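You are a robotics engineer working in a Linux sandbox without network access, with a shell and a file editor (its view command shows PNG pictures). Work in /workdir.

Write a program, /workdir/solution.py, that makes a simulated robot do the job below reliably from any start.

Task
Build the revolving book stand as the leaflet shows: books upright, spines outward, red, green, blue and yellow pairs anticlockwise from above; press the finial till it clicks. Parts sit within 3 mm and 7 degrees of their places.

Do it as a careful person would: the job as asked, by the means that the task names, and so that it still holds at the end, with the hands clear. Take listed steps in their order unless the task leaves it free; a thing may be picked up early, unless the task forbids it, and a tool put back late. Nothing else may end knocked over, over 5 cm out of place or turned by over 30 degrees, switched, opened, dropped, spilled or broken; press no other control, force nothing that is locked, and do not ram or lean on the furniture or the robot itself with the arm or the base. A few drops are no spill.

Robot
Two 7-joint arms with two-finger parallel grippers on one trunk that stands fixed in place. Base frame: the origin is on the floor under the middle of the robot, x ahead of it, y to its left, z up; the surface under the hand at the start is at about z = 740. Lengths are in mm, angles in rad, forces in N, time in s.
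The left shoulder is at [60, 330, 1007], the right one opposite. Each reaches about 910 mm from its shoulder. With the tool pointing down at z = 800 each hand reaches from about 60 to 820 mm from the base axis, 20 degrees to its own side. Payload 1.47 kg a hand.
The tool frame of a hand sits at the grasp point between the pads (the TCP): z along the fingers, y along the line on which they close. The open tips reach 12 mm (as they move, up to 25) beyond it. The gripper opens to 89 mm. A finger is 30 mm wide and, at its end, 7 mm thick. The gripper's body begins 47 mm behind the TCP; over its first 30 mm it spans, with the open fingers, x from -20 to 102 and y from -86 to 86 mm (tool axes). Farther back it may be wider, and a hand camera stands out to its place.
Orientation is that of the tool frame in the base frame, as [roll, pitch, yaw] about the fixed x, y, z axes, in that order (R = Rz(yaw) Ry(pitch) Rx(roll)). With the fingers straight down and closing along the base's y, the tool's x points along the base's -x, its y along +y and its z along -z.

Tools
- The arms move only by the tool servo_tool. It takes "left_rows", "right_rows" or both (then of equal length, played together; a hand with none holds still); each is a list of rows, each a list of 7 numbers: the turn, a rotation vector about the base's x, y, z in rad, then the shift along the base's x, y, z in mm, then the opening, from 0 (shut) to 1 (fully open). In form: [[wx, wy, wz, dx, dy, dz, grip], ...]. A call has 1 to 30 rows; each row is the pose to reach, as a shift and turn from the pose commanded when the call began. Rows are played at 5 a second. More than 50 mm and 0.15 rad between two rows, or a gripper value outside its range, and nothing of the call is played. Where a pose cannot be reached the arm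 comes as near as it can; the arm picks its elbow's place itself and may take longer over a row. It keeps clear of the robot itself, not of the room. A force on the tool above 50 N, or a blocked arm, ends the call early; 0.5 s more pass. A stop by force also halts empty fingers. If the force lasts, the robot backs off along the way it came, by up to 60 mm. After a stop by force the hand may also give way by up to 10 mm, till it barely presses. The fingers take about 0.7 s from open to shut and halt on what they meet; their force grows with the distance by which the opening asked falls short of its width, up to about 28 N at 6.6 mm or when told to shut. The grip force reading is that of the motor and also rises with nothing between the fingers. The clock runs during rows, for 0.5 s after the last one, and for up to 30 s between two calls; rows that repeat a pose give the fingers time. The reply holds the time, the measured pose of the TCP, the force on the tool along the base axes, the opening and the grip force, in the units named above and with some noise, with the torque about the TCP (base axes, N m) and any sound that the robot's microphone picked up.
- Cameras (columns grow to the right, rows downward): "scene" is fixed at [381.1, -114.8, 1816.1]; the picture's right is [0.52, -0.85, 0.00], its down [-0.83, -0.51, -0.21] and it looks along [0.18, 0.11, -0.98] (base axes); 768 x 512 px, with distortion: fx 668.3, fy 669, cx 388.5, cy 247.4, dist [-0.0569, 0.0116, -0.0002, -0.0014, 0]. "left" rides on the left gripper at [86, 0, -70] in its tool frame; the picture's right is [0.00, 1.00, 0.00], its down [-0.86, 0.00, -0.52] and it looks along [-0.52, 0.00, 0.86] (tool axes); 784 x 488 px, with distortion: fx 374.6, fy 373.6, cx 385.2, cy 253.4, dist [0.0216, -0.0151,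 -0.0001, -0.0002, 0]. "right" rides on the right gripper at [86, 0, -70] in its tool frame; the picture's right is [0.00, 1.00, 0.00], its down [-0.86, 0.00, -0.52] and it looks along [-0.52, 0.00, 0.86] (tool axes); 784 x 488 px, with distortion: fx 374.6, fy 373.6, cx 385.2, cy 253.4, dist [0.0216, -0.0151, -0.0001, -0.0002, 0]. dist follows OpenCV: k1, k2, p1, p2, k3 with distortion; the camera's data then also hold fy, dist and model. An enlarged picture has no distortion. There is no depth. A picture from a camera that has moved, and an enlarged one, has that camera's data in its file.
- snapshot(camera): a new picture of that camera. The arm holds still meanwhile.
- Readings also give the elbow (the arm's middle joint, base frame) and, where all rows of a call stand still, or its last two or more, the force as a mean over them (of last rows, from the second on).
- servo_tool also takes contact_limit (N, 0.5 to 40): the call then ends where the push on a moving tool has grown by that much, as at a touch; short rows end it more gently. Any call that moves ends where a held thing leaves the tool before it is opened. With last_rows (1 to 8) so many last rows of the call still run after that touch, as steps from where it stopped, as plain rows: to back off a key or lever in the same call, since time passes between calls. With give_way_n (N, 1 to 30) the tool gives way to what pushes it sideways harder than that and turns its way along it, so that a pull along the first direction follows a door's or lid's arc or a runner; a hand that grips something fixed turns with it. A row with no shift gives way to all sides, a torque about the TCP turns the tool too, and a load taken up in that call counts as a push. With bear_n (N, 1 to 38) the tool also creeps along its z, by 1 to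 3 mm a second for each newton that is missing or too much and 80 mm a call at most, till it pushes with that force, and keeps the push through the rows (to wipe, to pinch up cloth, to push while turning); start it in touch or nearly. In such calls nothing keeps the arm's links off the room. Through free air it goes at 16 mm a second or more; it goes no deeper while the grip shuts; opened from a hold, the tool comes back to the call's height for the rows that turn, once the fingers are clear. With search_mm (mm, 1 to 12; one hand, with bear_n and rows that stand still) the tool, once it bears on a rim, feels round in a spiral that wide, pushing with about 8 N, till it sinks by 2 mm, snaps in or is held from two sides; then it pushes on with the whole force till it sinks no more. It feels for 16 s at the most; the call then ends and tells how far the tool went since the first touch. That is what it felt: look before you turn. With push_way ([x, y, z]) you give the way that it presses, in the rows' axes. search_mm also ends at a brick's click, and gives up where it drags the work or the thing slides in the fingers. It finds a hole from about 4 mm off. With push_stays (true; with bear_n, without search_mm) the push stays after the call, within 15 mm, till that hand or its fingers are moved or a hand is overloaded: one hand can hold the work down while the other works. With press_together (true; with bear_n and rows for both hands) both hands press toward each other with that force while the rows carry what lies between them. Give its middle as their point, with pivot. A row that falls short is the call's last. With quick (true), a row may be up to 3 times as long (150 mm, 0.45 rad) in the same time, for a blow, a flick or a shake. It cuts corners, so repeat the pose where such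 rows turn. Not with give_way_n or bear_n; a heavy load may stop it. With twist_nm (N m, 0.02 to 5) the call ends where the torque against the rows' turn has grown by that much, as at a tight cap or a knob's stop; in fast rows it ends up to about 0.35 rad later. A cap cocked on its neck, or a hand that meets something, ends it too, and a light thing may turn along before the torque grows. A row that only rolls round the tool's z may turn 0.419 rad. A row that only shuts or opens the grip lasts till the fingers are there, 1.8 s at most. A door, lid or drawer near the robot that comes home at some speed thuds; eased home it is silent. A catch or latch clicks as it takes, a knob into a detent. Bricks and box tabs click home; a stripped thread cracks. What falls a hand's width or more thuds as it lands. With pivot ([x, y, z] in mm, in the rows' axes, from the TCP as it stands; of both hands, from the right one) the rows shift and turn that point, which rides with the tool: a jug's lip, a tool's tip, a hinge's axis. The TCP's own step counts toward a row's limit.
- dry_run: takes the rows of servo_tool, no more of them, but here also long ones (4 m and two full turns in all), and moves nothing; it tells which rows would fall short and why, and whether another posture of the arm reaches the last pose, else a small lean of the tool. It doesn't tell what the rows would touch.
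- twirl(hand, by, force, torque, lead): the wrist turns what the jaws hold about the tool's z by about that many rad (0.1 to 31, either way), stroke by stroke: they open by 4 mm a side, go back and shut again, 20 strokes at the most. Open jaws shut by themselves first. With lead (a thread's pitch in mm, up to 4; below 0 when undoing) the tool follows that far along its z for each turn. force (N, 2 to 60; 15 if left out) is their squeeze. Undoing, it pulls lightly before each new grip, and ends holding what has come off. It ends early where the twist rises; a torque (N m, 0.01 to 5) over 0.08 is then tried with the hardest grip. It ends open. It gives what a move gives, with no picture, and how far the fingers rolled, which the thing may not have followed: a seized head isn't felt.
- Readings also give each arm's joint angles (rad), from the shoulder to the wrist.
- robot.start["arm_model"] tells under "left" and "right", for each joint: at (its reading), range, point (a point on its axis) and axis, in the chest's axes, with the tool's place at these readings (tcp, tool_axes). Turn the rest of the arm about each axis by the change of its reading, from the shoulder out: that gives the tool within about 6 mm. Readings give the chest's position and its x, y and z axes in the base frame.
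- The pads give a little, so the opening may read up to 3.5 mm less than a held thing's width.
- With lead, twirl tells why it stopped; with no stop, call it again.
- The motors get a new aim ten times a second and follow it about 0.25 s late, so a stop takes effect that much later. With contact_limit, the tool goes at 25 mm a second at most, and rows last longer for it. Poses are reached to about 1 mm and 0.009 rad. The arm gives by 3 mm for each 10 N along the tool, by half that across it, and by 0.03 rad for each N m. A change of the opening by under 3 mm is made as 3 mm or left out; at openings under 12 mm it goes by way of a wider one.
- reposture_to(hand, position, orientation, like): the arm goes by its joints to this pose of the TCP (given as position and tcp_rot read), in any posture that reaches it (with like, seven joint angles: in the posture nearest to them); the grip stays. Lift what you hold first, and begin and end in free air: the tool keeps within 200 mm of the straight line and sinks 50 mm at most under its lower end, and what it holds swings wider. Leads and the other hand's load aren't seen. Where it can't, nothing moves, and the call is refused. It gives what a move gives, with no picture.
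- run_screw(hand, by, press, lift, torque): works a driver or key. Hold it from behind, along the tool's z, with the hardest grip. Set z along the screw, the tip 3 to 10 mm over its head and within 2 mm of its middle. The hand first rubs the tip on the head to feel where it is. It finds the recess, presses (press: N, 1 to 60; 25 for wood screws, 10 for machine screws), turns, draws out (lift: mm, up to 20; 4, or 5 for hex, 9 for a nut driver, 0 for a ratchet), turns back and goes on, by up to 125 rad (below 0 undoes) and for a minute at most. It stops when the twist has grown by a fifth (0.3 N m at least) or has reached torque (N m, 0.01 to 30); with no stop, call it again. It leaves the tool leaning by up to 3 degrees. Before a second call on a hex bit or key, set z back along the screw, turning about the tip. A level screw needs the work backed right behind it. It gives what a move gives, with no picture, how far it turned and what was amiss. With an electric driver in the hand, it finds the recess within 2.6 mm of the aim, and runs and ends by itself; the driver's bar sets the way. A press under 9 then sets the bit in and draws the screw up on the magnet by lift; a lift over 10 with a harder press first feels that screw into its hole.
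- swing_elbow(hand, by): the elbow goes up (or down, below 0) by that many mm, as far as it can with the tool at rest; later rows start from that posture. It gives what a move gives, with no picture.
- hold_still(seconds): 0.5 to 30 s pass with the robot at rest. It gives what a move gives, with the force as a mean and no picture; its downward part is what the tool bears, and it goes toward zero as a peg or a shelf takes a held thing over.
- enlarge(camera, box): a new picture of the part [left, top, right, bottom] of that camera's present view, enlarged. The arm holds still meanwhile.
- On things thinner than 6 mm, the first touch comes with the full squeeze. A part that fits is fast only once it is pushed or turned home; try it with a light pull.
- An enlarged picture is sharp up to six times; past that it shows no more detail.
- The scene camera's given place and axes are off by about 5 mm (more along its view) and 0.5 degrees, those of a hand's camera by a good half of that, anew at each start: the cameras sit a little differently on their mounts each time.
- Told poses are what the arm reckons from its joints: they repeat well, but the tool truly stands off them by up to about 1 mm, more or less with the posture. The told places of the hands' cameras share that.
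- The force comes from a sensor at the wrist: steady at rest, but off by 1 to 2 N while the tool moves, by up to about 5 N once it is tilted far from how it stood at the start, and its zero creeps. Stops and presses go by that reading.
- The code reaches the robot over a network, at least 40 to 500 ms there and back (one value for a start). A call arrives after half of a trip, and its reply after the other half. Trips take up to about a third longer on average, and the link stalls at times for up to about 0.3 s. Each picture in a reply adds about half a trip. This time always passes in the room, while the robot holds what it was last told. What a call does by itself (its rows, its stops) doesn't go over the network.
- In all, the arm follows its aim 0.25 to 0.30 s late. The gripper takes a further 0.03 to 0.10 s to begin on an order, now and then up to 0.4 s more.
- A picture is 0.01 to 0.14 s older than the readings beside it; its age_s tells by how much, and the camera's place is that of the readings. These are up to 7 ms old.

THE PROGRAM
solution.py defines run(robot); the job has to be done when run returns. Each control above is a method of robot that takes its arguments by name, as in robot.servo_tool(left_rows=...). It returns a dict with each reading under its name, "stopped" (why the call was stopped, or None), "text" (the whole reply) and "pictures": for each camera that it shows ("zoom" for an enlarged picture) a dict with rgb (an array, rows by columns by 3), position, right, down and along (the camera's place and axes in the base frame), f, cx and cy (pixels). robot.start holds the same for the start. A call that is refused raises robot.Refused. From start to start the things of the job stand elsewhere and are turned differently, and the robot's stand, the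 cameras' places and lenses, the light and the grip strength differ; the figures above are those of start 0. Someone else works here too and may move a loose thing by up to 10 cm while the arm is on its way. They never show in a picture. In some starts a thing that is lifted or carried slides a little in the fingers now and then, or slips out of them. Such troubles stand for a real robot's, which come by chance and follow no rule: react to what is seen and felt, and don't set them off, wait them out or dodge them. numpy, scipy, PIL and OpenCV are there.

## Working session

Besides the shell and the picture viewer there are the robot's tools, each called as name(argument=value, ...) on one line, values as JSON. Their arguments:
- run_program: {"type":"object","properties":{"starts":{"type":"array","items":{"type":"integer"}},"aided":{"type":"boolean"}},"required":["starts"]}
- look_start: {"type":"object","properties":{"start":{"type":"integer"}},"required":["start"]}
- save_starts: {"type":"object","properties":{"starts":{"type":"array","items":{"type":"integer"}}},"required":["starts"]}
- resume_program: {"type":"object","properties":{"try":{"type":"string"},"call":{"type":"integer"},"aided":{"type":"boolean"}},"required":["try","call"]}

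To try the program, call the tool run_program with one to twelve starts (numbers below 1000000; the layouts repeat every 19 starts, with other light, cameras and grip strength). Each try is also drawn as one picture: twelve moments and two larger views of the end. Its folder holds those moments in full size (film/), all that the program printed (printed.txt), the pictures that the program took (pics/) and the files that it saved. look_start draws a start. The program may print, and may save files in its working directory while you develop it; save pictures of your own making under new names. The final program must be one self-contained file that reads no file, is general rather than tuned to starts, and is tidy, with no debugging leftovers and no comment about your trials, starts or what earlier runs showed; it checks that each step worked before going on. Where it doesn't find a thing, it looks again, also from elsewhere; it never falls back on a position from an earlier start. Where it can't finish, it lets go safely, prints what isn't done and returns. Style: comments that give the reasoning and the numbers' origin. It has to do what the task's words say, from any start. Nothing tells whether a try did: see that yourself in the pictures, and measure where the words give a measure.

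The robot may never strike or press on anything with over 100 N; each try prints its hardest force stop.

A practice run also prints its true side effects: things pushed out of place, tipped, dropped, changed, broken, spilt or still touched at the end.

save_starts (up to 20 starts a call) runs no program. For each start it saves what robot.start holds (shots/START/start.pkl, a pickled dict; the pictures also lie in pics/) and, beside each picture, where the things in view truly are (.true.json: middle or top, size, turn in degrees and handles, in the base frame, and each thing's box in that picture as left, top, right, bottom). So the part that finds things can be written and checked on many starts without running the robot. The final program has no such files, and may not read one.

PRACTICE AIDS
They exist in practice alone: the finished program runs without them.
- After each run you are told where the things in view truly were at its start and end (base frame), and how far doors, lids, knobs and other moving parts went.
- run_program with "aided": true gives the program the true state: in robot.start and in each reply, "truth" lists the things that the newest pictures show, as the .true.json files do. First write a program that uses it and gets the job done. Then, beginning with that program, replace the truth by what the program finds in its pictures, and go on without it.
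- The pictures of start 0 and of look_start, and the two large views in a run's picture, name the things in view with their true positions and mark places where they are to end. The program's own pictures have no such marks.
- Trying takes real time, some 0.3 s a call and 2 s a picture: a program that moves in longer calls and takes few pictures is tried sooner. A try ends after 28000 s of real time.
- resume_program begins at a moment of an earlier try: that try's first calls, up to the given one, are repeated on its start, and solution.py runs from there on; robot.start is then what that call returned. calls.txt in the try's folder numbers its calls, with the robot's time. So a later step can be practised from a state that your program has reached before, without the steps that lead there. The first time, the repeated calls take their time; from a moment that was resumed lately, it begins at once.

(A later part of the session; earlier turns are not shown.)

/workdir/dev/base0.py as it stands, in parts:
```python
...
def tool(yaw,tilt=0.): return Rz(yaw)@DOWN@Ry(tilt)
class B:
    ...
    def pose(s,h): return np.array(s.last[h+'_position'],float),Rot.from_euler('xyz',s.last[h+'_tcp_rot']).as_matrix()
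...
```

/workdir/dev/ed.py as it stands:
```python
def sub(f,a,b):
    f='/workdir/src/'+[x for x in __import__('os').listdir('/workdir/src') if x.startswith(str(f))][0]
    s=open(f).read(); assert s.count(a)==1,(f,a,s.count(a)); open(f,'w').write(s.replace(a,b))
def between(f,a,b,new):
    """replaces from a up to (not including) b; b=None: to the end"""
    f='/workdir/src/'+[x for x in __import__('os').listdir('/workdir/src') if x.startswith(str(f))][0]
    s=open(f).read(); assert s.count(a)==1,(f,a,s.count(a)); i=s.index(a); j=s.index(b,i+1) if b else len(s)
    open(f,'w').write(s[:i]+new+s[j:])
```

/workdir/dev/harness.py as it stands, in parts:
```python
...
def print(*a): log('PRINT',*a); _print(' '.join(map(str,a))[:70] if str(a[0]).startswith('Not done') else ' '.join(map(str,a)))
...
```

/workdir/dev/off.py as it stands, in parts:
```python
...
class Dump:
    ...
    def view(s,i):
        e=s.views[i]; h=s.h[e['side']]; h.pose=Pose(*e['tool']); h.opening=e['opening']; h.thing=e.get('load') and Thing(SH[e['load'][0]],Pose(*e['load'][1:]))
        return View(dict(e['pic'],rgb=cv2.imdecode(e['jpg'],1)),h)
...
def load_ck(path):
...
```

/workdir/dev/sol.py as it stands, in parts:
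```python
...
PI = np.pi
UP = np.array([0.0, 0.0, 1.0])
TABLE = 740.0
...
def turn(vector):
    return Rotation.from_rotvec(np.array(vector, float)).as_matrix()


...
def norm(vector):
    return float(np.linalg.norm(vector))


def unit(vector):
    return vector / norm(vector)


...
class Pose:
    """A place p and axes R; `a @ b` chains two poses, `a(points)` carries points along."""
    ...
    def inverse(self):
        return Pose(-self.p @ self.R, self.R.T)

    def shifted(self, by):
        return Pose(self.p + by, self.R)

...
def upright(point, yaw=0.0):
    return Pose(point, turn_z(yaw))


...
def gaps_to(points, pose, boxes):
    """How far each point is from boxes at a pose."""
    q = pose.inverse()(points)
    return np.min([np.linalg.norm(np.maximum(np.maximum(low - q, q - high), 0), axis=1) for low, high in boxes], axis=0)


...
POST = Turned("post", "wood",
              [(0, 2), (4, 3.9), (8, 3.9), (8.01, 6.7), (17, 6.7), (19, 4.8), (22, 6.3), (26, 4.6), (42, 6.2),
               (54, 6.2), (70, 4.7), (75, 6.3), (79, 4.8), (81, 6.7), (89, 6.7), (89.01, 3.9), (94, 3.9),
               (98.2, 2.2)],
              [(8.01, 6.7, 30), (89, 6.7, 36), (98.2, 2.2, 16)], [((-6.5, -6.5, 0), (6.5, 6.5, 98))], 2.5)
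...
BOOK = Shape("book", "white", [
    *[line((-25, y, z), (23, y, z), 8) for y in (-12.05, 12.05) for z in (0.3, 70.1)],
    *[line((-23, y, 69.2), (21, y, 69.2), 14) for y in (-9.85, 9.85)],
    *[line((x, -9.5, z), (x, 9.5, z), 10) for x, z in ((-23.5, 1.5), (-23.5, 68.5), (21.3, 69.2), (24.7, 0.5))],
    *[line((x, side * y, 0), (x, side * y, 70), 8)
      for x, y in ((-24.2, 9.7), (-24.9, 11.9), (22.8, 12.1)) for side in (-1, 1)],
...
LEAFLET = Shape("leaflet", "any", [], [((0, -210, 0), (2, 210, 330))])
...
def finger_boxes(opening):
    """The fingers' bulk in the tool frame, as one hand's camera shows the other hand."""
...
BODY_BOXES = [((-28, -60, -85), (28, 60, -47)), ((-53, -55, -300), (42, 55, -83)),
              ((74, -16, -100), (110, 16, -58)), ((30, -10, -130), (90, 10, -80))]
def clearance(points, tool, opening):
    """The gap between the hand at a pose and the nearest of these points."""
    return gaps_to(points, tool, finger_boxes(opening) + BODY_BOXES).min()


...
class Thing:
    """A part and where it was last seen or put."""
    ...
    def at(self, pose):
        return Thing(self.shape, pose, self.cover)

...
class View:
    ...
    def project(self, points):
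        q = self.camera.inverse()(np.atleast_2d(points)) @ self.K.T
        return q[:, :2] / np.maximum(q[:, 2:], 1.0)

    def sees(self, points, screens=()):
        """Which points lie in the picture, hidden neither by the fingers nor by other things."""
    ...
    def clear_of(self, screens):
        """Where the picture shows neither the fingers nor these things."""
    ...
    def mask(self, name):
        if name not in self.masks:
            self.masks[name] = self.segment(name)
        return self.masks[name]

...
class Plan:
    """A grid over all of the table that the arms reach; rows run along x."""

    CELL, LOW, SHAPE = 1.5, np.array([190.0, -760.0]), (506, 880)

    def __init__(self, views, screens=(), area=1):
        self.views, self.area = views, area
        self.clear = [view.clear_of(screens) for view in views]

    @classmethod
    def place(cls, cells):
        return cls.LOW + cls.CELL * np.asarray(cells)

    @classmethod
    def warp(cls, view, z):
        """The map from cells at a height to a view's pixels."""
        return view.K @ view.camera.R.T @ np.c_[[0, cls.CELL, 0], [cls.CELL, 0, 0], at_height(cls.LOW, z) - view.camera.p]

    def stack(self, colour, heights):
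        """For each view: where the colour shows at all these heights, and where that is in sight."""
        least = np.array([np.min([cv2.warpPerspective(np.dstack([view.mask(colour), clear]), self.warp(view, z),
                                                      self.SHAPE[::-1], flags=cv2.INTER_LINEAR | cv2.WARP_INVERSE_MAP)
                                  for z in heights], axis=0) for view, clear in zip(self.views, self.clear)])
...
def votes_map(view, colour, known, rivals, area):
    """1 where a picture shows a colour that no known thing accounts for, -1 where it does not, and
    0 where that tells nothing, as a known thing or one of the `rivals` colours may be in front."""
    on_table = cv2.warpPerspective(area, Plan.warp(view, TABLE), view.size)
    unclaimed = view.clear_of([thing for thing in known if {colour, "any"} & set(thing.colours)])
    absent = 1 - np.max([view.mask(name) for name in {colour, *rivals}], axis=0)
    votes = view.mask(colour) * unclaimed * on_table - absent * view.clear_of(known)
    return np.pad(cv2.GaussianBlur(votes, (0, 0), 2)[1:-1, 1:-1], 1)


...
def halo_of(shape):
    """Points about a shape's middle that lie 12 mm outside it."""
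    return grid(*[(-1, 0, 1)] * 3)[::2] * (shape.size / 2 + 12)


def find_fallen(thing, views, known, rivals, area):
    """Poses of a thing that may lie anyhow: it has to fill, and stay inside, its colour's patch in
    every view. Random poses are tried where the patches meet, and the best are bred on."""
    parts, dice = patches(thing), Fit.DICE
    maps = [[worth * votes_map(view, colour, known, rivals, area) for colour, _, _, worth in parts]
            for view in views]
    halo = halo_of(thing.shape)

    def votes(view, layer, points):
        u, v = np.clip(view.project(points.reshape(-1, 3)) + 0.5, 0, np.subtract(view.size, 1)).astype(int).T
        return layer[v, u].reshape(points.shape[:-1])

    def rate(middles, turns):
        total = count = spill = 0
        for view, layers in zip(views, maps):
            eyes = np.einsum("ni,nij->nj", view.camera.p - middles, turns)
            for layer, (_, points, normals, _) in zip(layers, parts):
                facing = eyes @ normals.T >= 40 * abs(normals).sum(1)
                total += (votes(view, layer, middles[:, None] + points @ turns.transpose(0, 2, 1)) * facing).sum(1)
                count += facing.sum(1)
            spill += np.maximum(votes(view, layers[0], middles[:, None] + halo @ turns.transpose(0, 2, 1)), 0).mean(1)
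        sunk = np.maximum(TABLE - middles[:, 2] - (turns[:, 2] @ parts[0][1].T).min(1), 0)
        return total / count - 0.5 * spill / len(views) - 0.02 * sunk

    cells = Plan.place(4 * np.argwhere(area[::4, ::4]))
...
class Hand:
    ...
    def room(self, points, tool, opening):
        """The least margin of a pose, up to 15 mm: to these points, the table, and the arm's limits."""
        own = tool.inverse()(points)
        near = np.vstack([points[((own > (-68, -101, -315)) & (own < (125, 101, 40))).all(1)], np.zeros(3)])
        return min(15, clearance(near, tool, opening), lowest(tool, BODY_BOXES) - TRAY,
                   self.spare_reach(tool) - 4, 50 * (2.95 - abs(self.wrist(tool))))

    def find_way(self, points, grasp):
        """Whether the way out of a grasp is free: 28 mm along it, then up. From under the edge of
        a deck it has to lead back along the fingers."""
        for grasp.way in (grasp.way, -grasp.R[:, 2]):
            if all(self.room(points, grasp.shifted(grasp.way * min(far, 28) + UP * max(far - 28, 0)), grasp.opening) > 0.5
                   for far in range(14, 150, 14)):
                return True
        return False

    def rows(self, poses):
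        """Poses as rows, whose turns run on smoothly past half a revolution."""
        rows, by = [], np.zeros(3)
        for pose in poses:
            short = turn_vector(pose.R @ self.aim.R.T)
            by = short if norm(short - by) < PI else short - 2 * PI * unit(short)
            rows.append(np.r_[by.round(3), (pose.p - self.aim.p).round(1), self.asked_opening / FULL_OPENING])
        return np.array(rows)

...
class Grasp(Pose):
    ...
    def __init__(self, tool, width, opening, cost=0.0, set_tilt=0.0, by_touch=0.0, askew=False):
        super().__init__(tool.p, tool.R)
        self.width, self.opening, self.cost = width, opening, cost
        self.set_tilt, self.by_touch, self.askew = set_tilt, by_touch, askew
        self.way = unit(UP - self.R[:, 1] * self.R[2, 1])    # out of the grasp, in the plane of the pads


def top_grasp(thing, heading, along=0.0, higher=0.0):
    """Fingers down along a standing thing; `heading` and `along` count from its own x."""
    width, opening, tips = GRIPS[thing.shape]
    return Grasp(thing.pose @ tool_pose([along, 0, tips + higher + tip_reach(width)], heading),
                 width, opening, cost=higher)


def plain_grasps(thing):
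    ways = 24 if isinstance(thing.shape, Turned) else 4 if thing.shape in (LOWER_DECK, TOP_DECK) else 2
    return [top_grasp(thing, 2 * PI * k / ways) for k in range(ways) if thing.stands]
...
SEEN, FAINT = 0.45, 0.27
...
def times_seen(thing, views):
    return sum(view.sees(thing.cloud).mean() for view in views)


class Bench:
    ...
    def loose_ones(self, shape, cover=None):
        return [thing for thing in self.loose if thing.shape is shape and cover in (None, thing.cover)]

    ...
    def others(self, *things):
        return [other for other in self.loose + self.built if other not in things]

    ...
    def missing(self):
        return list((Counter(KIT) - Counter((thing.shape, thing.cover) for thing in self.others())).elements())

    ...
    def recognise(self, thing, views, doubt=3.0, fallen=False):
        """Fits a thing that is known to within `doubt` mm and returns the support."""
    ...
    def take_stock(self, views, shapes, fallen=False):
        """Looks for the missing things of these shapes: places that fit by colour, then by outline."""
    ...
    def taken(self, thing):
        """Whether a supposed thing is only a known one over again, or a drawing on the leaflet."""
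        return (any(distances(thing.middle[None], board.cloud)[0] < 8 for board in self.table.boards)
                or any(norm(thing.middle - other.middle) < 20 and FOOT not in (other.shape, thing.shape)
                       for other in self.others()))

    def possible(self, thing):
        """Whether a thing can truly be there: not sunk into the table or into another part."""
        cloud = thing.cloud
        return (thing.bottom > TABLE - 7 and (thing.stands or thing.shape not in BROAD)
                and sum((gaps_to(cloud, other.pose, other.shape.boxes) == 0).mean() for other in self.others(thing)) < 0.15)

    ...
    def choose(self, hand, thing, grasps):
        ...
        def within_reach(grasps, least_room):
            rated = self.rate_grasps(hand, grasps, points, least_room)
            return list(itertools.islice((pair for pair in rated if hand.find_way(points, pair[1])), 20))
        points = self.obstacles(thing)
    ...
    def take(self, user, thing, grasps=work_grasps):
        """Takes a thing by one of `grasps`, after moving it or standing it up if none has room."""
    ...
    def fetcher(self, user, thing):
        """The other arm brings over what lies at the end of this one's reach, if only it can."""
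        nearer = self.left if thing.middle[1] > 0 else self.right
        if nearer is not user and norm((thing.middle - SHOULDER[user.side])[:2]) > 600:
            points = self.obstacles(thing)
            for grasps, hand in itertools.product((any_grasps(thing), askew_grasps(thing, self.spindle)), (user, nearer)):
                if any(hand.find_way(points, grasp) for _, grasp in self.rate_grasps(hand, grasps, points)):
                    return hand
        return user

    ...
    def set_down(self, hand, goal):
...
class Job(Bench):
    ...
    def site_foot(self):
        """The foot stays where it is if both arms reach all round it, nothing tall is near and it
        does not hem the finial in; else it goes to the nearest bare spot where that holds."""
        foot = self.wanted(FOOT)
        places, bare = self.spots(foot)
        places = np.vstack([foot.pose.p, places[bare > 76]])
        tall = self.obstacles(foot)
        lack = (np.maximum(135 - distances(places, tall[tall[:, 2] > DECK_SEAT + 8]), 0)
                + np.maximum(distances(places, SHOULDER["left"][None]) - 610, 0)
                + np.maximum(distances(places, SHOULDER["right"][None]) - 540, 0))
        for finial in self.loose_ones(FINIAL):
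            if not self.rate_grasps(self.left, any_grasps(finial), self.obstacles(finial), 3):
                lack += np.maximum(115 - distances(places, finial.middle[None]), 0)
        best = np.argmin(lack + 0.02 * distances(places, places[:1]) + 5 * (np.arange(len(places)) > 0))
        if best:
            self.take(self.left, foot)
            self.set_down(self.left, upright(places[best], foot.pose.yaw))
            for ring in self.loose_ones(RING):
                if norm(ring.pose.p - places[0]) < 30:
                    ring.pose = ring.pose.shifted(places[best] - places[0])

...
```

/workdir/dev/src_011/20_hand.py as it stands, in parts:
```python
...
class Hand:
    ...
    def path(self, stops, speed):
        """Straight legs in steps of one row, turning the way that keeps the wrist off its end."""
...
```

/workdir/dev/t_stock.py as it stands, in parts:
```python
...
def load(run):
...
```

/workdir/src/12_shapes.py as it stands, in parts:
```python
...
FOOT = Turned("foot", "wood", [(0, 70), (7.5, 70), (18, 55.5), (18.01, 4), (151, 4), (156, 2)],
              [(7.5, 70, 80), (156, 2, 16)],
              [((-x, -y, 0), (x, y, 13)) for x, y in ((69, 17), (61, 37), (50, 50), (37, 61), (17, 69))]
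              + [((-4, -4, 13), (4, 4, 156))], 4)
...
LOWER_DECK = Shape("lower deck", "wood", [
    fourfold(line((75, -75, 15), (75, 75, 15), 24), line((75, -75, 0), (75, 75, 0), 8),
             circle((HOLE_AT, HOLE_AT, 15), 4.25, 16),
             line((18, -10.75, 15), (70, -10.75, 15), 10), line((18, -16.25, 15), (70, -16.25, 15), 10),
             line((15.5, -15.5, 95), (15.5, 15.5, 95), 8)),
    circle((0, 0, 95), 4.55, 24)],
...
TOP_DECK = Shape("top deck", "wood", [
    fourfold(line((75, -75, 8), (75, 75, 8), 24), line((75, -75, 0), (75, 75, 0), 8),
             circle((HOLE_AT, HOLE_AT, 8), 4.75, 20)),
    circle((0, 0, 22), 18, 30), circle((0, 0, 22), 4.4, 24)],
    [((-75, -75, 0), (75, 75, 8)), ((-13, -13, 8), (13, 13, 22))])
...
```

```bash
cd /workdir/dev && grep -n "clearance(" ../src/*.py && python - <<'E'
from ed import *
sub(12,'''    """The gap between the hand at a pose and the nearest of these points."""
    return gaps_to(points, tool, finger_boxes(opening) + BODY_BOXES).min()
''','''    """The gap between the hand at a pose and the nearest of these points, up to 20 mm."""
    own = tool.inverse()(points)
    near = points[((own > (-73, -106, -320)) & (own < (130, 106, 45))).all(1)]
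    return gaps_to(near, tool, finger_boxes(opening) + BODY_BOXES).min(initial=20)
''')
sub(20,'''        own = tool.inverse()(points)
        near = np.vstack([points[((own > (-68, -101, -315)) & (own < (125, 101, 40))).all(1)], np.zeros(3)])
        return min(15, clearance(near, tool, opening), lowest''','''        return min(15, clearance(points, tool, opening), lowest''')
between(20,'    def find_way(self','    def rows(self','')
sub(25,'''        self.way = unit(UP - self.R[:, 1] * self.R[2, 1])    # out of the grasp, in the plane of the pads
''','''        self.way = unit(UP - self.R[:, 1] * self.R[2, 1])    # out of the grasp, in the plane of the pads

    def find_way(self, points):
        """Whether the way out is free: 28 mm along it, then up. From under the edge of a deck it
        has to lead back along the fingers."""
        for way in (self.way, -self.R[:, 2]):
            if all(clearance(points, self.shifted(way * min(far, 28) + UP * max(far - 28, 0)), self.opening) > 0.5
                   for far in range(14, 150, 14)):
                self.way = way
                return True
        return False
''')
sub(30,'hand.find_way(points, pair[1])','pair[1].find_way(points)')
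sub(30,'hand.find_way(points, grasp) for','grasp.find_way(points) for')
sub(40,'''            self.take(self.left, foot)
            self.set_down(self.left, upright(places[best], foot.pose.yaw))
''','''            hand = self.fetcher(self.left, foot)
            self.take(hand, foot)
            self.set_down(hand, upright(places[best], foot.pose.yaw))
''')
E
grep -n "find_way" ../src/*.py *.py | grep -v "^sol.py"; cat mk.sh go.sh
```

```text
../src/12_shapes.py:187:def clearance(points, tool, opening):
../src/20_hand.py:97:        return min(15, clearance(near, tool, opening), lowest(tool, BODY_BOXES) - TRAY,
../src/30_bench.py:258:        while clearance(points, tool, opening) < 20:
../src/30_bench.py:322:                while clearance(points, tool, grasp.opening) < 15:
../src/25_grasp.py:25:    def find_way(self, points):
../src/30_bench.py:298:            return list(itertools.islice((pair for pair in rated if pair[1].find_way(points)), 20))
../src/30_bench.py:413:                if any(grasp.find_way(points) for _, grasp in self.rate_grasps(hand, grasps, points)):
#!/bin/bash
# concatenates src/*.py (and any extra files) into solution.py
cd /workdir; python3 - "$@" <<'P'
import sys,glob
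parts=[open(f).read().strip('\n') for f in sorted(glob.glob('src/*.py'))+sys.argv[1:]]
s='\n\n\n'.join(parts)+'\n'
compile(s,'solution.py','exec')
open('solution.py','w').write(s)
open('dev/sol.py','w').write('\n\n\n'.join(parts[:len(parts)-len(sys.argv)+1])+'\n')
P
#!/bin/bash
# go.sh [stop step name] [checkpoint file] : builds the logging version
cd /workdir; python3 - "$@" <<'Q'
import sys,base64,os
a=sys.argv[1:]+['','']
open('dev/_cfg.py','w').write('_SKIP=%r\n_STOP=%r\n_CK=%r\n'%(os.environ.get('SKIP','@'),a[0],base64.b64encode(open(a[1],'rb').read()).decode() if a[1] else ''))
Q
dev/mk.sh dev/_cfg.py dev/harness.py dev/drive.py
```

```bash
cd /workdir && dev/mk.sh && ls -la runs/*/dump.pkl | awk '{print $5,$9}' | tail -70; cat dev/t_fall2.py | head -50
```

```text
17237580 runs/013_start31/dump.pkl
12307378 runs/013_start32/dump.pkl
30742999 runs/013_start33/dump.pkl
29149212 runs/014_start31/dump.pkl
38855582 runs/014_start32/dump.pkl
11782151 runs/014_start35/dump.pkl
35443799 runs/014_start36/dump.pkl
36873402 runs/016_start35/dump.pkl
36560754 runs/016_start37/dump.pkl
36403031 runs/016_start39/dump.pkl
39748767 runs/016_start44/dump.pkl
35705953 runs/016_start45/dump.pkl
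40333176 runs/016_start46/dump.pkl
34799174 runs/020_start46/dump.pkl
40686602 runs/020_start49/dump.pkl
28118077 runs/020_start52/dump.pkl
39619539 runs/020_start53/dump.pkl
37381805 runs/020_start59/dump.pkl
34221851 runs/020_start61/dump.pkl
35271480 runs/020_start62/dump.pkl
39241646 runs/022_start63/dump.pkl
33084823 runs/022_start66/dump.pkl
35905129 runs/022_start72/dump.pkl
35283239 runs/022_start74/dump.pkl
27967104 runs/023_start76/dump.pkl
32868912 runs/023_start82/dump.pkl
36549439 runs/023_start83/dump.pkl
37108971 runs/023_start85/dump.pkl
32600570 runs/023_start86/dump.pkl
5355659 runs/025_start85/dump.pkl
2047286 runs/026_start75/dump.pkl
38082138 runs/027_start87/dump.pkl
33405470 runs/027_start89/dump.pkl
38270237 runs/027_start91/dump.pkl
35429518 runs/027_start96/dump.pkl
2749535 runs/028_start92/dump.pkl
451520 runs/029_start100/dump.pkl
345076 runs/029_start101/dump.pkl
324877 runs/029_start102/dump.pkl
392488 runs/029_start103/dump.pkl
361543 runs/029_start104/dump.pkl
422905 runs/029_start105/dump.pkl
405507 runs/029_start106/dump.pkl
424249 runs/029_start107/dump.pkl
423128 runs/029_start108/dump.pkl
411199 runs/029_start109/dump.pkl
396537 runs/029_start110/dump.pkl
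395238 runs/029_start99/dump.pkl
2875643 runs/030_start99/dump.pkl
33055382 runs/031_start114/dump.pkl
36253669 runs/031_start118/dump.pkl
38793502 runs/031_start120/dump.pkl
9940372 runs/033_start116/dump.pkl
38156159 runs/034_start123/dump.pkl
51448570 runs/034_start124/dump.pkl
3328489 runs/035_start124/dump.pkl
984935 runs/036_start124/dump.pkl
3135301 runs/037_start124/dump.pkl
38041077 runs/038_start125/dump.pkl
37904813 runs/038_start126/dump.pkl
20781877 runs/038_start127/dump.pkl
32249473 runs/038_start128/dump.pkl
40291539 runs/038_start129/dump.pkl
39443374 runs/038_start130/dump.pkl
49944808 runs/038_start131/dump.pkl
40633757 runs/038_start132/dump.pkl
58851765 runs/038_start133/dump.pkl
37697799 runs/038_start134/dump.pkl
55581222 runs/038_start135/dump.pkl
43435644 runs/038_start136/dump.pkl
from t_fall import *
b,T=load('020_start47'); b.review(b.right); b.review(b.left); print(b.missing())
D=Dump('020_start47'); b.loose=[t for t in b.loose if t.shape in(FINIAL,TOP_DECK) or t.cover=='yellow' or (t.cover=='blue' and t.pose.p[0]<550)]
deck=upright([383,-83.9,766],np.radians(-1.8))
b.built=[Thing(FOOT,upright(at_height(deck.p,740))),Thing(RING,upright(at_height(deck.p,758))),Thing(LOWER_DECK,deck)]+[Thing(PARTITION,deck@on_side(k,PARTITION_SEAT)) for k in range(4)]+[Thing(POST,deck@on_side(k,POST_SEAT)) for k in range(4)]
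b.built+=[Thing(BOOK,deck@on_side(s+2,seat),c) for s,c in enumerate(PAIRS) for seat in BOOK_SEATS][:4]
for v in (238,242): test(b,[D.view(i) for i in range(v,v+4)],[BOOK])
```

```bash
cd /workdir/dev && export OMP_NUM_THREADS=1 OPENBLAS_NUM_THREADS=1 && cat > t_wal.py <<'E'
from off import *
import os
cases=[]
for p in sorted(glob.glob('/workdir/runs/0[23]*/dump.pkl')):
    run=p.split('/')[-2]
    if os.path.getsize(p)<1e7: continue
    try: D=Dump(run)
    except Exception as e: print(run,'bad',e); continue
    best={}
    for f in D.fits:
        if f['shape']=='post' and len(f['views'])==4 and f.get('support',0)>0.5:
            P=Pose(*f['pose']); k=tuple(f['views'])
            if abs(P.R[2,2])<0.95 and f['support']>best.get(k,(0,))[0]: best[k]=(f['support'],P)
    if run=='038_start129':
        true=upright([459,-271,754.7],np.radians(16))@Pose(R=turn([0,PI/2,0]))@Pose(-POST.middle)
        sets=sorted({tuple(f['views']) for f in D.fits if f['shape']=='post' and len(f['views'])==4 and f['views'][0]>=90 and D.views[f['views'][0]]['side']=='right'})
        for k in sets[:4]: best[k]=(0,true)
    for k,(s,P) in best.items():
        print(run,k,round(s,2),P(POST.middle),P.R[2,2].round(2),flush=True)
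        cases.append((run,k,P.p,P.R))
pickle.dump(cases,open('/workdir/dev/postcases.pkl','wb'))
E
timeout 500 python t_wal.py
```

```text
022_start66 (71, 72, 73, 74) 0.69 [560.78 -33.48 747.26] -0.01
027_start87 (91, 92, 93, 94) 0.7 [583.3   37.32 746.55] -0.0
034_start124 (86, 87, 88, 89) 0.71 [ 416.01 -339.02  792.57] -0.91
038_start129 (181, 182, 183, 184) 0.53 [ 342.6  -301.56  782.79] -0.84
038_start129 (90, 91, 92, 93) 0 [ 459.  -271.   754.7] 0.0
038_start129 (103, 104, 105, 106) 0 [ 459.  -271.   754.7] 0.0
038_start129 (107, 108, 109, 110) 0 [ 459.  -271.   754.7] 0.0
038_start129 (115, 116, 117, 118) 0 [ 459.  -271.   754.7] 0.0
038_start131 (114, 115, 116, 117) 0.7 [ 473.   -265.31  794.61] -0.93
038_start133 (201, 202, 203, 204) 0.73 [651.3  140.88 755.29] 0.02
038_start133 (208, 209, 210, 211) 0.68 [650.75 140.48 755.21] 0.01
038_start133 (215, 216, 217, 218) 0.74 [650.84 140.65 755.09] 0.01
038_start133 (222, 223, 224, 225) 0.72 [650.74 140.47 755.6 ] 0.01
038_start133 (229, 230, 231, 232) 0.71 [650.67 140.41 755.37] 0.01
038_start133 (236, 237, 238, 239) 0.78 [679.62 190.44 754.23] -0.01
038_start133 (242, 243, 244, 245) 0.73 [679.84 190.68 754.42] -0.0
038_start133 (248, 249, 250, 251) 0.77 [679.61 190.66 754.6 ] -0.01
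```

```bash
cd /workdir/dev && export OMP_NUM_THREADS=1 OPENBLAS_NUM_THREADS=1 && cat > t_wal2.py <<'E'
from off import *
cases=pickle.load(open('/workdir/dev/postcases.pkl','rb'))
sel=[0,1,2,4,8,9,14]
rows=[]
for i in sel:
    run,k,p,R=cases[i]; D=Dump(run); P=Pose(p,R); row=[]
    for j in k[:2]:
        v=D.view(j); c=v.project(P(POST.middle))[0].astype(int)
        hsv=cv2.cvtColor((v.smooth*v.hand.balance).astype(np.float32),cv2.COLOR_RGB2HSV)
        ax=P(np.c_[np.zeros((30,2)),np.linspace(8,90,30)]); u,w=np.round(v.project(ax)[v.sees(ax)]).astype(int).T
        if len(u): print(run,j,[np.percentile(hsv[w,u,a],[10,30,50,90]).round(2).tolist() for a in range(3)])
        M=np.array([[1.3,0,90-1.3*c[0]],[0,1.3,90-1.3*c[1]]])
        wal=(hsv[...,0]>=10)&(hsv[...,0]<=40)&(hsv[...,1]>=.47)&(hsv[...,2]>=12)
        for im in (v.rgb,np.uint8(np.dstack([v.mask('wood')]*3)*255),np.uint8(np.dstack([wal]*3)*255)): row.append(cv2.warpAffine(im,M,(180,180)))
    rows.append(np.hstack(row))
cv2.imwrite('a.png',np.vstack(rows)[...,::-1])
E
timeout 500 python t_wal2.py
```

```text
022_start66 71 [[25.22, 25.69, 26.12, 27.22], [0.57, 0.6, 0.62, 0.65], [47.68, 54.07, 58.31, 61.98]]
022_start66 72 [[25.79, 26.46, 26.75, 27.88], [0.57, 0.59, 0.59, 0.61], [64.65, 69.5, 72.74, 79.35]]
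027_start87 91 [[25.52, 25.71, 25.95, 26.61], [0.36, 0.38, 0.43, 0.57], [130.8, 151.86, 163.42, 180.87]]
027_start87 92 [[25.58, 25.82, 26.06, 26.91], [0.47, 0.54, 0.56, 0.58], [143.18, 150.03, 157.41, 169.67]]
034_start124 86 [[27.76, 28.52, 29.58, 72.74], [0.04, 0.48, 0.71, 0.79], [63.28, 67.33, 71.83, 228.73]]
034_start124 87 [[27.3, 29.41, 29.92, 45.18], [0.5, 0.64, 0.75, 0.82], [49.32, 54.52, 63.27, 185.65]]
038_start129 90 [[25.05, 33.84, 46.34, 48.66], [0.15, 0.16, 0.39, 0.76], [43.08, 123.1, 229.69, 246.58]]
038_start129 91 [[27.57, 28.95, 37.44, 48.84], [0.15, 0.35, 0.58, 0.71], [62.27, 81.71, 99.25, 245.44]]
038_start131 115 [[29.55, 30.36, 31.27, 33.68], [0.58, 0.64, 0.66, 0.69], [58.43, 62.83, 64.21, 72.87]]
038_start133 201 [[25.89, 26.22, 26.5, 27.07], [0.37, 0.41, 0.44, 0.56], [115.67, 131.65, 144.46, 159.95]]
038_start133 202 [[26.66, 27.01, 27.27, 27.7], [0.46, 0.51, 0.53, 0.58], [109.93, 123.91, 137.83, 156.36]]
038_start133 236 [[25.74, 26.01, 26.62, 27.52], [0.42, 0.49, 0.53, 0.58], [108.5, 112.5, 116.11, 125.96]]
038_start133 237 [[25.7, 26.53, 26.81, 27.06], [0.4, 0.47, 0.5, 0.57], [106.61, 119.27, 129.94, 137.84]]
```

View /workdir/dev/a.png

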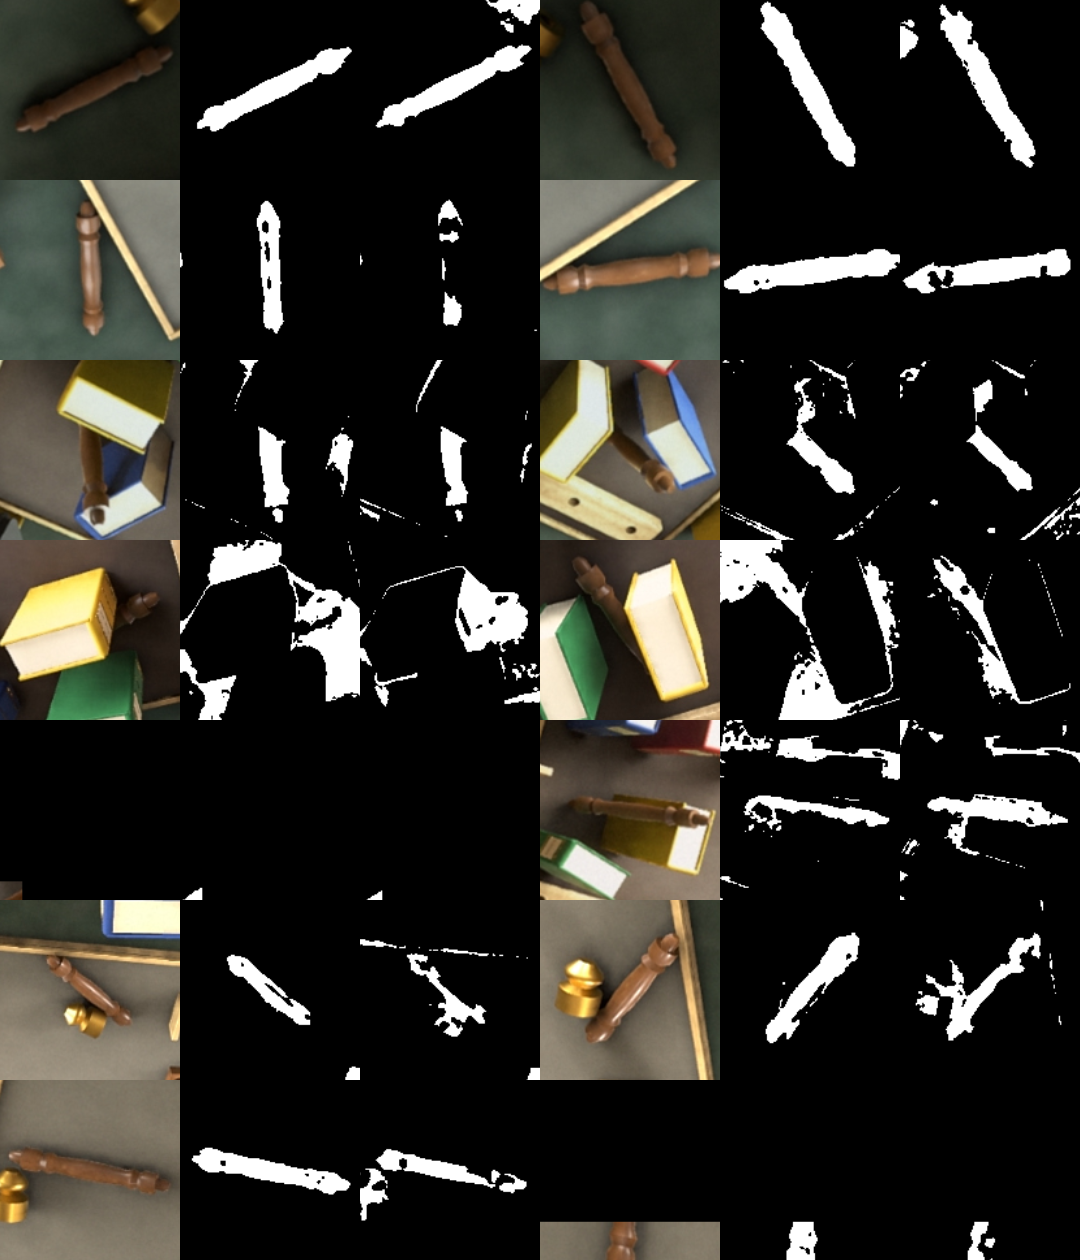

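```bash
cd /workdir/dev && export OMP_NUM_THREADS=1 OPENBLAS_NUM_THREADS=1 && grep -n '"wood"' ../src/*.py | cut -c1-120 && sed -i 's/"wood"/"walnut"/' ../src/12_shapes.py && python - <<'E'
from ed import *
between(14,'# Ranges of hue','PAIRS = ','''# Ranges of hue (degrees) and saturation, and the least brightness, sampled from the kit. Wood loses its
# colour in glare; only its brightness then tells pale wood from the grey tray, and walnut from the brown.
COLOURS = {
    "wood": [(14, 33, 0.33, 1, 25)], "walnut": [(10, 36, 0.46, 1, 12), (14, 33, 0.33, 1, 105)],
    "pale": [(31, 64, 0.25, 0.6, 80), (31, 64, 0.1, 0.6, 200)],
    "brass": [(33, 60, 0.55, 1, 30)], "white": [(-40, 320, 0, 0.24, 175)],
    "grey": [(-40, 320, 0, 0.12, 40), (0, 75, 0, 0.24, 40)], "felt": [(75, 195, 0.05, 0.42, 12)],
    "red": [(-30, 13, 0.36, 1, 35)], "green": [(85, 170, 0.38, 1, 25)], "blue": [(200, 255, 0.3, 1, 25)],
    "yellow": [(38, 66, 0.42, 1, 60)]}
''')
E
./mk.sh; cat > t_wal3.py <<'E'
from off import *
cases=pickle.load(open('/workdir/dev/postcases.pkl','rb'))
def ck_for(run,viewno):
    # the checkpoint of the step in which the post went missing: first with a post step
    import re
    out=None
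    for p in sorted(glob.glob(f'/workdir/runs/{run}/ck_*.pkl'),key=lambda p:int(re.findall(r'ck_(\d+)',p)[0])):
        yield p
for i in map(int,sys.argv[1:]):
    run,k,p,R=cases[i]; D=Dump(run); P=Pose(p,R)
    call=D.views[k[0]].get('call')
    import re
    cks=[p for p in ck_for(run,0) if int(re.findall(r'ck_(\d+)',p)[0])<=call]
    J=load_ck(cks[-1]); J.working=J.right; J.hints=[]; J.doubted=[]
    views=[D.view(j) for j in k]
    for t in J.loose_ones(POST):
        if times_seen(t,views)>1 and J.recognise(t,views)<SEEN or norm(t.middle-P(POST.middle))<40: J.loose.remove(t)
    if (POST,None) not in J.missing(): J.loose.remove(J.loose_ones(POST)[0])
    keep=list(J.loose)
    for col in ('wood','walnut'):
        for s in (POST,FOOT,LOWER_DECK,TOP_DECK): s.colour=col
        res=[]
        for rep in range(2):
            J.loose=list(keep); t0=time.time()
            J.take_stock(views,[POST],True)
            res.append([round(norm(t.middle-P(POST.middle)),1) for t in J.loose if t not in keep])
        print(i,run,k,col,res,round(time.time()-t0),flush=True)
E
(timeout 560 python t_wal3.py 4 5 6 7 0 > a.log 2>&1 &  timeout 560 python t_wal3.py 1 2 8 9 14 > b.log 2>&1; wait); cat a.log b.log
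```

```text
../src/12_shapes.py:108:FOOT = Turned("foot", "wood", [(0, 70), (7.5, 70), (18, 55.5), (18.01, 4), (151, 4), (156, 2)],
../src/12_shapes.py:114:LOWER_DECK = Shape("lower deck", "wood", [
../src/12_shapes.py:121:TOP_DECK = Shape("top deck", "wood", [
../src/12_shapes.py:128:POST = Turned("post", "wood",
../src/14_view.py:8:    "wood": [(14, 33, 0.33, 1, 25)], "pale": [(31, 64, 0.25, 0.6, 80), (31, 64, 0.1, 0.6, 200)],
../src/16_find.py:91:    return plan.peaks({TABLE: plan.match([(plan.layer("wood", TABLE + 10), disc(68, 4, 9))], 84)}, 
../src/16_find.py:98:        terms = [(plan.layer("wood", z + thickness), oblong(74, 74, 3, 6))] + [(dark, mark) for mar
../src/16_find.py:128:    layer = plan.layer("wood", *(TRAY + np.array([16, 35, 55, 75, 90])))
4 038_start129 (90, 91, 92, 93) wood [[], []] 10
4 038_start129 (90, 91, 92, 93) walnut [[], []] 9
5 038_start129 (103, 104, 105, 106) wood [[63.2], [63.2]] 6
5 038_start129 (103, 104, 105, 106) walnut [[], []] 10
6 038_start129 (107, 108, 109, 110) wood [[63.6], [63.5]] 10
6 038_start129 (107, 108, 109, 110) walnut [[], []] 10
7 038_start129 (115, 116, 117, 118) wood [[63.1], []] 8
7 038_start129 (115, 116, 117, 118) walnut [[], []] 11
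Traceback (most recent call last):
  File "/workdir/dev/t_wal3.py", line 25, in <module>
    J.take_stock(views,[POST],True)
    ~~~~~~~~~~~~^^^^^^^^^^^^^^^^^^^
  File "/workdir/dev/sol.py", line 1481, in take_stock
    plan = Plan(views, self.others() + self.table.boards, self.table.area)
                                       ^^^^^^^^^^^^^^^^^
AttributeError: 'Table' object has no attribute 'boards'
1 027_start87 (91, 92, 93, 94) wood [[0.6], [0.6]] 4
1 027_start87 (91, 92, 93, 94) walnut [[0.6], [0.6]] 5
2 034_start124 (86, 87, 88, 89) wood [[0.1], [0.1]] 9
2 034_start124 (86, 87, 88, 89) walnut [[0.1], [0.1]] 8
8 038_start131 (114, 115, 116, 117) wood [[11.2], []] 7
8 038_start131 (114, 115, 116, 117) walnut [[117.6], [16.8]] 8
Traceback (most recent call last):
  File "/workdir/dev/t_wal3.py", line 18, in <module>
    if (POST,None) not in J.missing(): J.loose.remove(J.loose_ones(POST)[0])
                                                      ~~~~~~~~~~~~~~~~~~^^^
IndexError: list index out of range
```

```bash
cd /workdir/dev && export OMP_NUM_THREADS=1 OPENBLAS_NUM_THREADS=1 && cat > t_wal4.py <<'E'
from off import *
import re
cases=pickle.load(open('/workdir/dev/postcases.pkl','rb'))
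def setup(i):
    run,k,p,R=cases[i]; D=Dump(run); P=Pose(p,R)
    call=D.views[k[0]].get('call')
    cks=sorted((int(re.findall(r'ck_(\d+)',p)[0]),p) for p in glob.glob(f'/workdir/runs/{run}/ck_*.pkl'))
    J=load_ck([p for n,p in cks if n<=call][-1]); J.working=J.right; J.hints=[]; J.doubted=[]
    J.table.boards=[f for f in J.table.fixtures if f.shape is LEAFLET]
    views=[D.view(j) for j in k]
    for t in J.loose_ones(POST):
        if times_seen(t,views)>1 and J.recognise(t,views)<SEEN or norm(t.middle-P(POST.middle))<40: J.loose.remove(t)
    if (POST,None) not in J.missing():
        if J.loose_ones(POST): J.loose.remove(J.loose_ones(POST)[0])
        else: J.built.remove([t for t in J.built if t.shape is POST][0])
    return J,views,Thing(POST,P)
if __name__=='__main__':
  rows=[]
  for i in map(int,sys.argv[1:]):
    J,views,true=setup(i)
    known=J.others()+J.table.fixtures
    res=find_fallen(Thing(POST,Pose()),views,known,set(),J.table.area)
    print(i,[(round(s,2),round(norm(p(POST.middle)-true.middle)),round(abs(p.R[:,2]@true.pose.R[:,2]),2)) for s,p in res[::2]])
    for s,p in res:
        if norm(p(POST.middle)-true.middle)<30:
            t=Thing(POST,p); sup=J.recognise(t,views,3,True); print('   ',round(s,2),(p(POST.middle)-true.middle).round(0),round(sup,2),(t.middle-true.middle).round(0),J.taken(t),J.possible(t))
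    t=true.at(true.pose); print('  true',J.recognise(t,views,3,True),t.middle,J.taken(t),J.possible(t),times_seen(t,views))
    row=[]
    for v in views:
        c=v.project(true.middle)[0]; M=np.array([[1,0,125-c[0]],[0,1,125-c[1]]])
        m=votes_map(v,POST.colour,known,set(),J.table.area)
        row.append(np.vstack([cv2.warpAffine(v.rgb,M,(250,250)),cv2.warpAffine(np.uint8(np.dstack([m]*3)*127+127),M,(250,250))]))
    rows.append(np.hstack(row))
  cv2.imwrite('a.png',np.vstack(rows)[...,::-1])
E
timeout 560 python t_wal4.py 4 5 8
```

```text
4 [(np.float64(0.62), 33, np.float64(0.34)), (np.float64(0.61), 110, np.float64(0.31)), (np.float64(0.61), 107, np.float64(0.3)), (np.float64(0.61), 35, np.float64(0.18)), (np.float64(0.61), 30, np.float64(0.32)), (np.float64(0.61), 123, np.float64(0.68)), (np.float64(0.61), 79, np.float64(0.06)), (np.float64(0.6), 119, np.float64(0.65)), (np.float64(0.59), 124, np.float64(0.6)), (np.float64(0.59), 79, np.float64(0.01)), (np.float64(0.58), 79, np.float64(0.01)), (np.float64(0.58), 79, np.float64(0.1))]
  true 0.6518987341772152 [ 458.92 -269.73  755.12] False True 4.0
5 [(np.float64(0.65), 37, np.float64(0.14)), (np.float64(0.64), 31, np.float64(0.44)), (np.float64(0.64), 106, np.float64(0.27)), (np.float64(0.63), 104, np.float64(0.29)), (np.float64(0.63), 40, np.float64(0.28)), (np.float64(0.58), 122, np.float64(0.64)), (np.float64(0.58), 120, np.float64(0.66)), (np.float64(0.58), 138, np.float64(0.9)), (np.float64(0.58), 95, np.float64(0.95)), (np.float64(0.57), 99, np.float64(0.97)), (np.float64(0.56), 77, np.float64(0.2)), (np.float64(0.55), 79, np.float64(0.09))]
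  true 0.668769716088328 [ 459.09 -269.88  755.39] False True 3.938053097345133
8 [(np.float64(0.56), 11, np.float64(0.65)), (np.float64(0.56), 102, np.float64(0.54)), (np.float64(0.56), 102, np.float64(0.54)), (np.float64(0.56), 12, np.float64(0.64)), (np.float64(0.56), 7, np.float64(0.64)), (np.float64(0.55), 1, np.float64(0.99)), (np.float64(0.55), 6, np.float64(0.96)), (np.float64(0.52), 116, np.float64(0.2)), (np.float64(0.51), 116, np.float64(0.13)), (np.float64(0.51), 124, np.float64(0.15)), (np.float64(0.51), 114, np.float64(0.11)), (np.float64(0.51), 115, np.float64(0.19))]
    0.56 [ -0.   2. -10.] 0.3 [-1.  1. -9.] False True
    0.56 [ -0.   2. -10.] 0.55 [ 0.  2. -4.] False True
    0.56 [  0.   0. -12.] 0.35 [ -1.   5. -13.] False True
    0.56 [  0.   0. -12.] 0.54 [-0.  2. -5.] False True
    0.56 [ 0.  5. -5.] 0.34 [ 0.  7. -9.] False True
    0.56 [ 0.  5. -5.] 0.52 [-1.  4. -7.] False True
    0.55 [ 1. -0. -1.] 0.63 [-0. -1. -1.] False True
    0.55 [ 1. -0. -1.] 0.55 [ 0.  3. -3.] False True
    0.55 [1. 1. 6.] 0.59 [ 0. -1. 11.] False True
    0.55 [1. 1. 6.] 0.6 [ 0. -1. 11.] False True
  true 0.625 [ 472.82 -266.21  793.54] False True 1.5398230088495575
```

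View /workdir/dev/a.png

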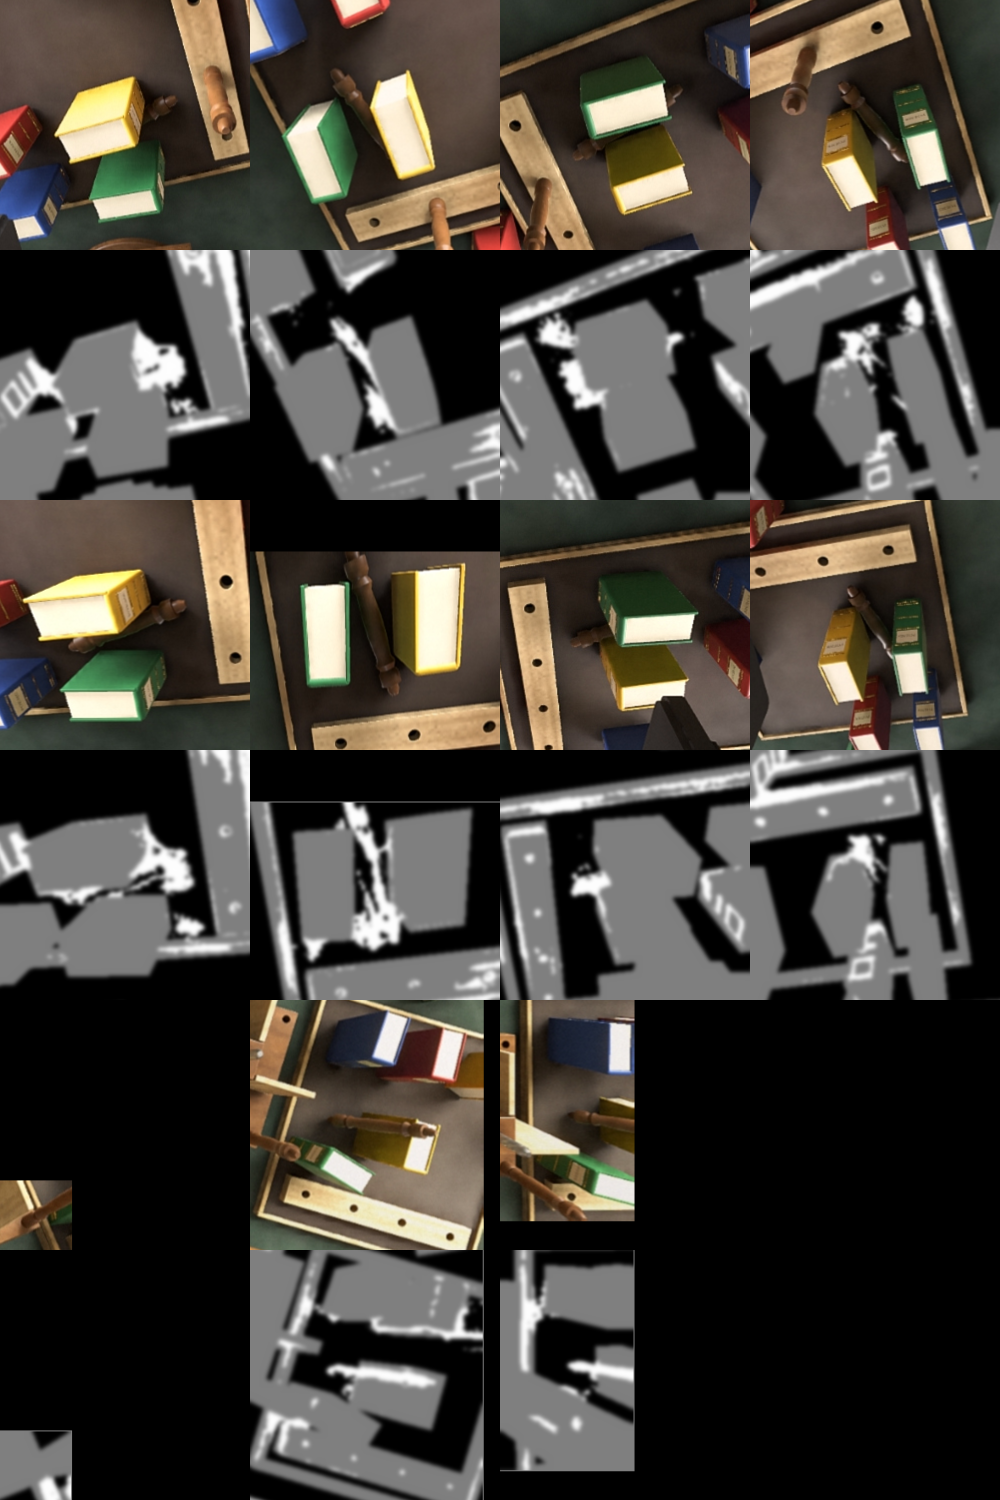

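```bash
cd /workdir/dev && export OMP_NUM_THREADS=1 OPENBLAS_NUM_THREADS=1 && cp -r ../src ../keep/src_038b && python - <<'E'
from ed import *
sub(16,'''    unclaimed = view.clear_of([thing for thing in known if {colour, "any"} & set(thing.colours)])
''','''    alike = {colour, "any", {"walnut": "pale"}.get(colour)}    # pale wood in shade passes for walnut
    unclaimed = view.clear_of([thing for thing in known if alike & set(thing.colours)])
''')
sub(16,'''    halo = halo_of(thing.shape)

''','''    halo, floor = halo_of(thing.shape), np.full(Plan.SHAPE, TABLE)
    for book in (other for other in known if other.shape is BOOK and norm(other.slant) < 0.05):
        cv2.fillConvexPoly(floor, cv2.convexHull(Plan.cell(book.cloud)[:, ::-1].copy()), book.top)

''')
sub(16,'''        sunk = np.maximum(TABLE - middles[:, 2] - (turns[:, 2] @ parts[0][1].T).min(1), 0)
        return total / count - 0.5 * spill / len(views) - 0.02 * sunk
''','''        bulk = middles[:, None] + parts[0][1] @ turns.transpose(0, 2, 1)
        sunk = np.clip(floor[tuple(Plan.cell(bulk).T)].T - bulk[..., 2], 0, 20).mean(1)
        return total / count - 0.5 * spill / len(views) - 0.06 * sunk
''')
sub(16,'''    @classmethod
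    def warp(''','''    @classmethod
    def cell(cls, points):
        return np.clip((points[..., :2] - cls.LOW) / cls.CELL + 0.5, 0, np.subtract(cls.SHAPE, 1)).astype(np.int32)

    @classmethod
    def warp(''')
E
./mk.sh; sed -i 's/round(s,2),round(norm(p(POST.middle)-true.middle)),round(abs(p.R\[:,2\]@true.pose.R\[:,2\]),2))/"%.2f %d %.2f"%(s,norm(p(POST.middle)-true.middle),abs(p.R[:,2]@true.pose.R[:,2])))/' t_wal4.py; timeout 560 python t_wal4.py 4 5 6 7 8
```

```text
4 ['0.62 32 0.24', '0.62 33 0.37', '0.62 32 0.39', '0.61 33 0.40', '0.61 32 0.40', '0.48 82 0.04', '0.46 85 0.16']
  true 0.6518987341772152 [ 458.92 -269.73  755.12] False True 4.0
5 ['0.66 33 0.23', '0.66 32 0.26', '0.65 34 0.26', '0.64 35 0.10', '0.64 3 1.00', '0.49 87 0.02', '0.45 185 0.42']
    0.64 [ 0.  3. -2.] 0.64 [-1.  1.  1.] False True
    0.64 [ 0.  3. -2.] 0.64 [-1.  1.  1.] False True
  true 0.6656151419558359 [ 459.09 -269.88  755.38] False True 3.938053097345133
6 ['0.65 74 0.16', '0.64 74 0.16', '0.64 74 0.17', '0.64 74 0.17', '0.63 77 0.07']
  true 0.510548523206751 [ 459.07 -270.04  756.52] False True 3.0
7 ['0.63 39 0.23', '0.63 35 0.27', '0.62 34 0.27', '0.62 34 0.26', '0.62 36 0.37']
  true 0.6512968299711815 [ 459.42 -269.75  755.14] False True 3.982300884955752
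8 ['0.55 8 0.66', '0.55 8 0.80', '0.55 5 0.72', '0.55 6 0.68', '0.55 10 0.65', '0.48 109 0.37', '0.48 98 0.47', '0.46 132 0.23']
    0.55 [ 1.  7. -6.] 0.37 [ -0.   7. -10.] False True
    0.55 [ 1.  7. -6.] 0.52 [-0.  3. -4.] False True
    0.55 [1. 9. 1.] 0.51 [-1.  8.  6.] False True
    0.55 [1. 9. 1.] 0.52 [-0.  5.  9.] False True
    0.55 [1. 6. 0.] 0.44 [-1.  6. -1.] False True
    0.55 [1. 6. 0.] 0.53 [-0.  3. -4.] False True
    0.55 [ 1.  5. -4.] 0.44 [-0.  4. -0.] False True
    0.55 [ 1.  5. -4.] 0.53 [-0.  3. -4.] False True
    0.55 [-0.  8. -7.] 0.39 [ -0.   7. -10.] False True
    0.55 [-0.  8. -7.] 0.44 [-0.  4. -7.] False True
  true 0.6306818181818182 [ 472.8  -266.29  793.43] False True 1.5398230088495575
```

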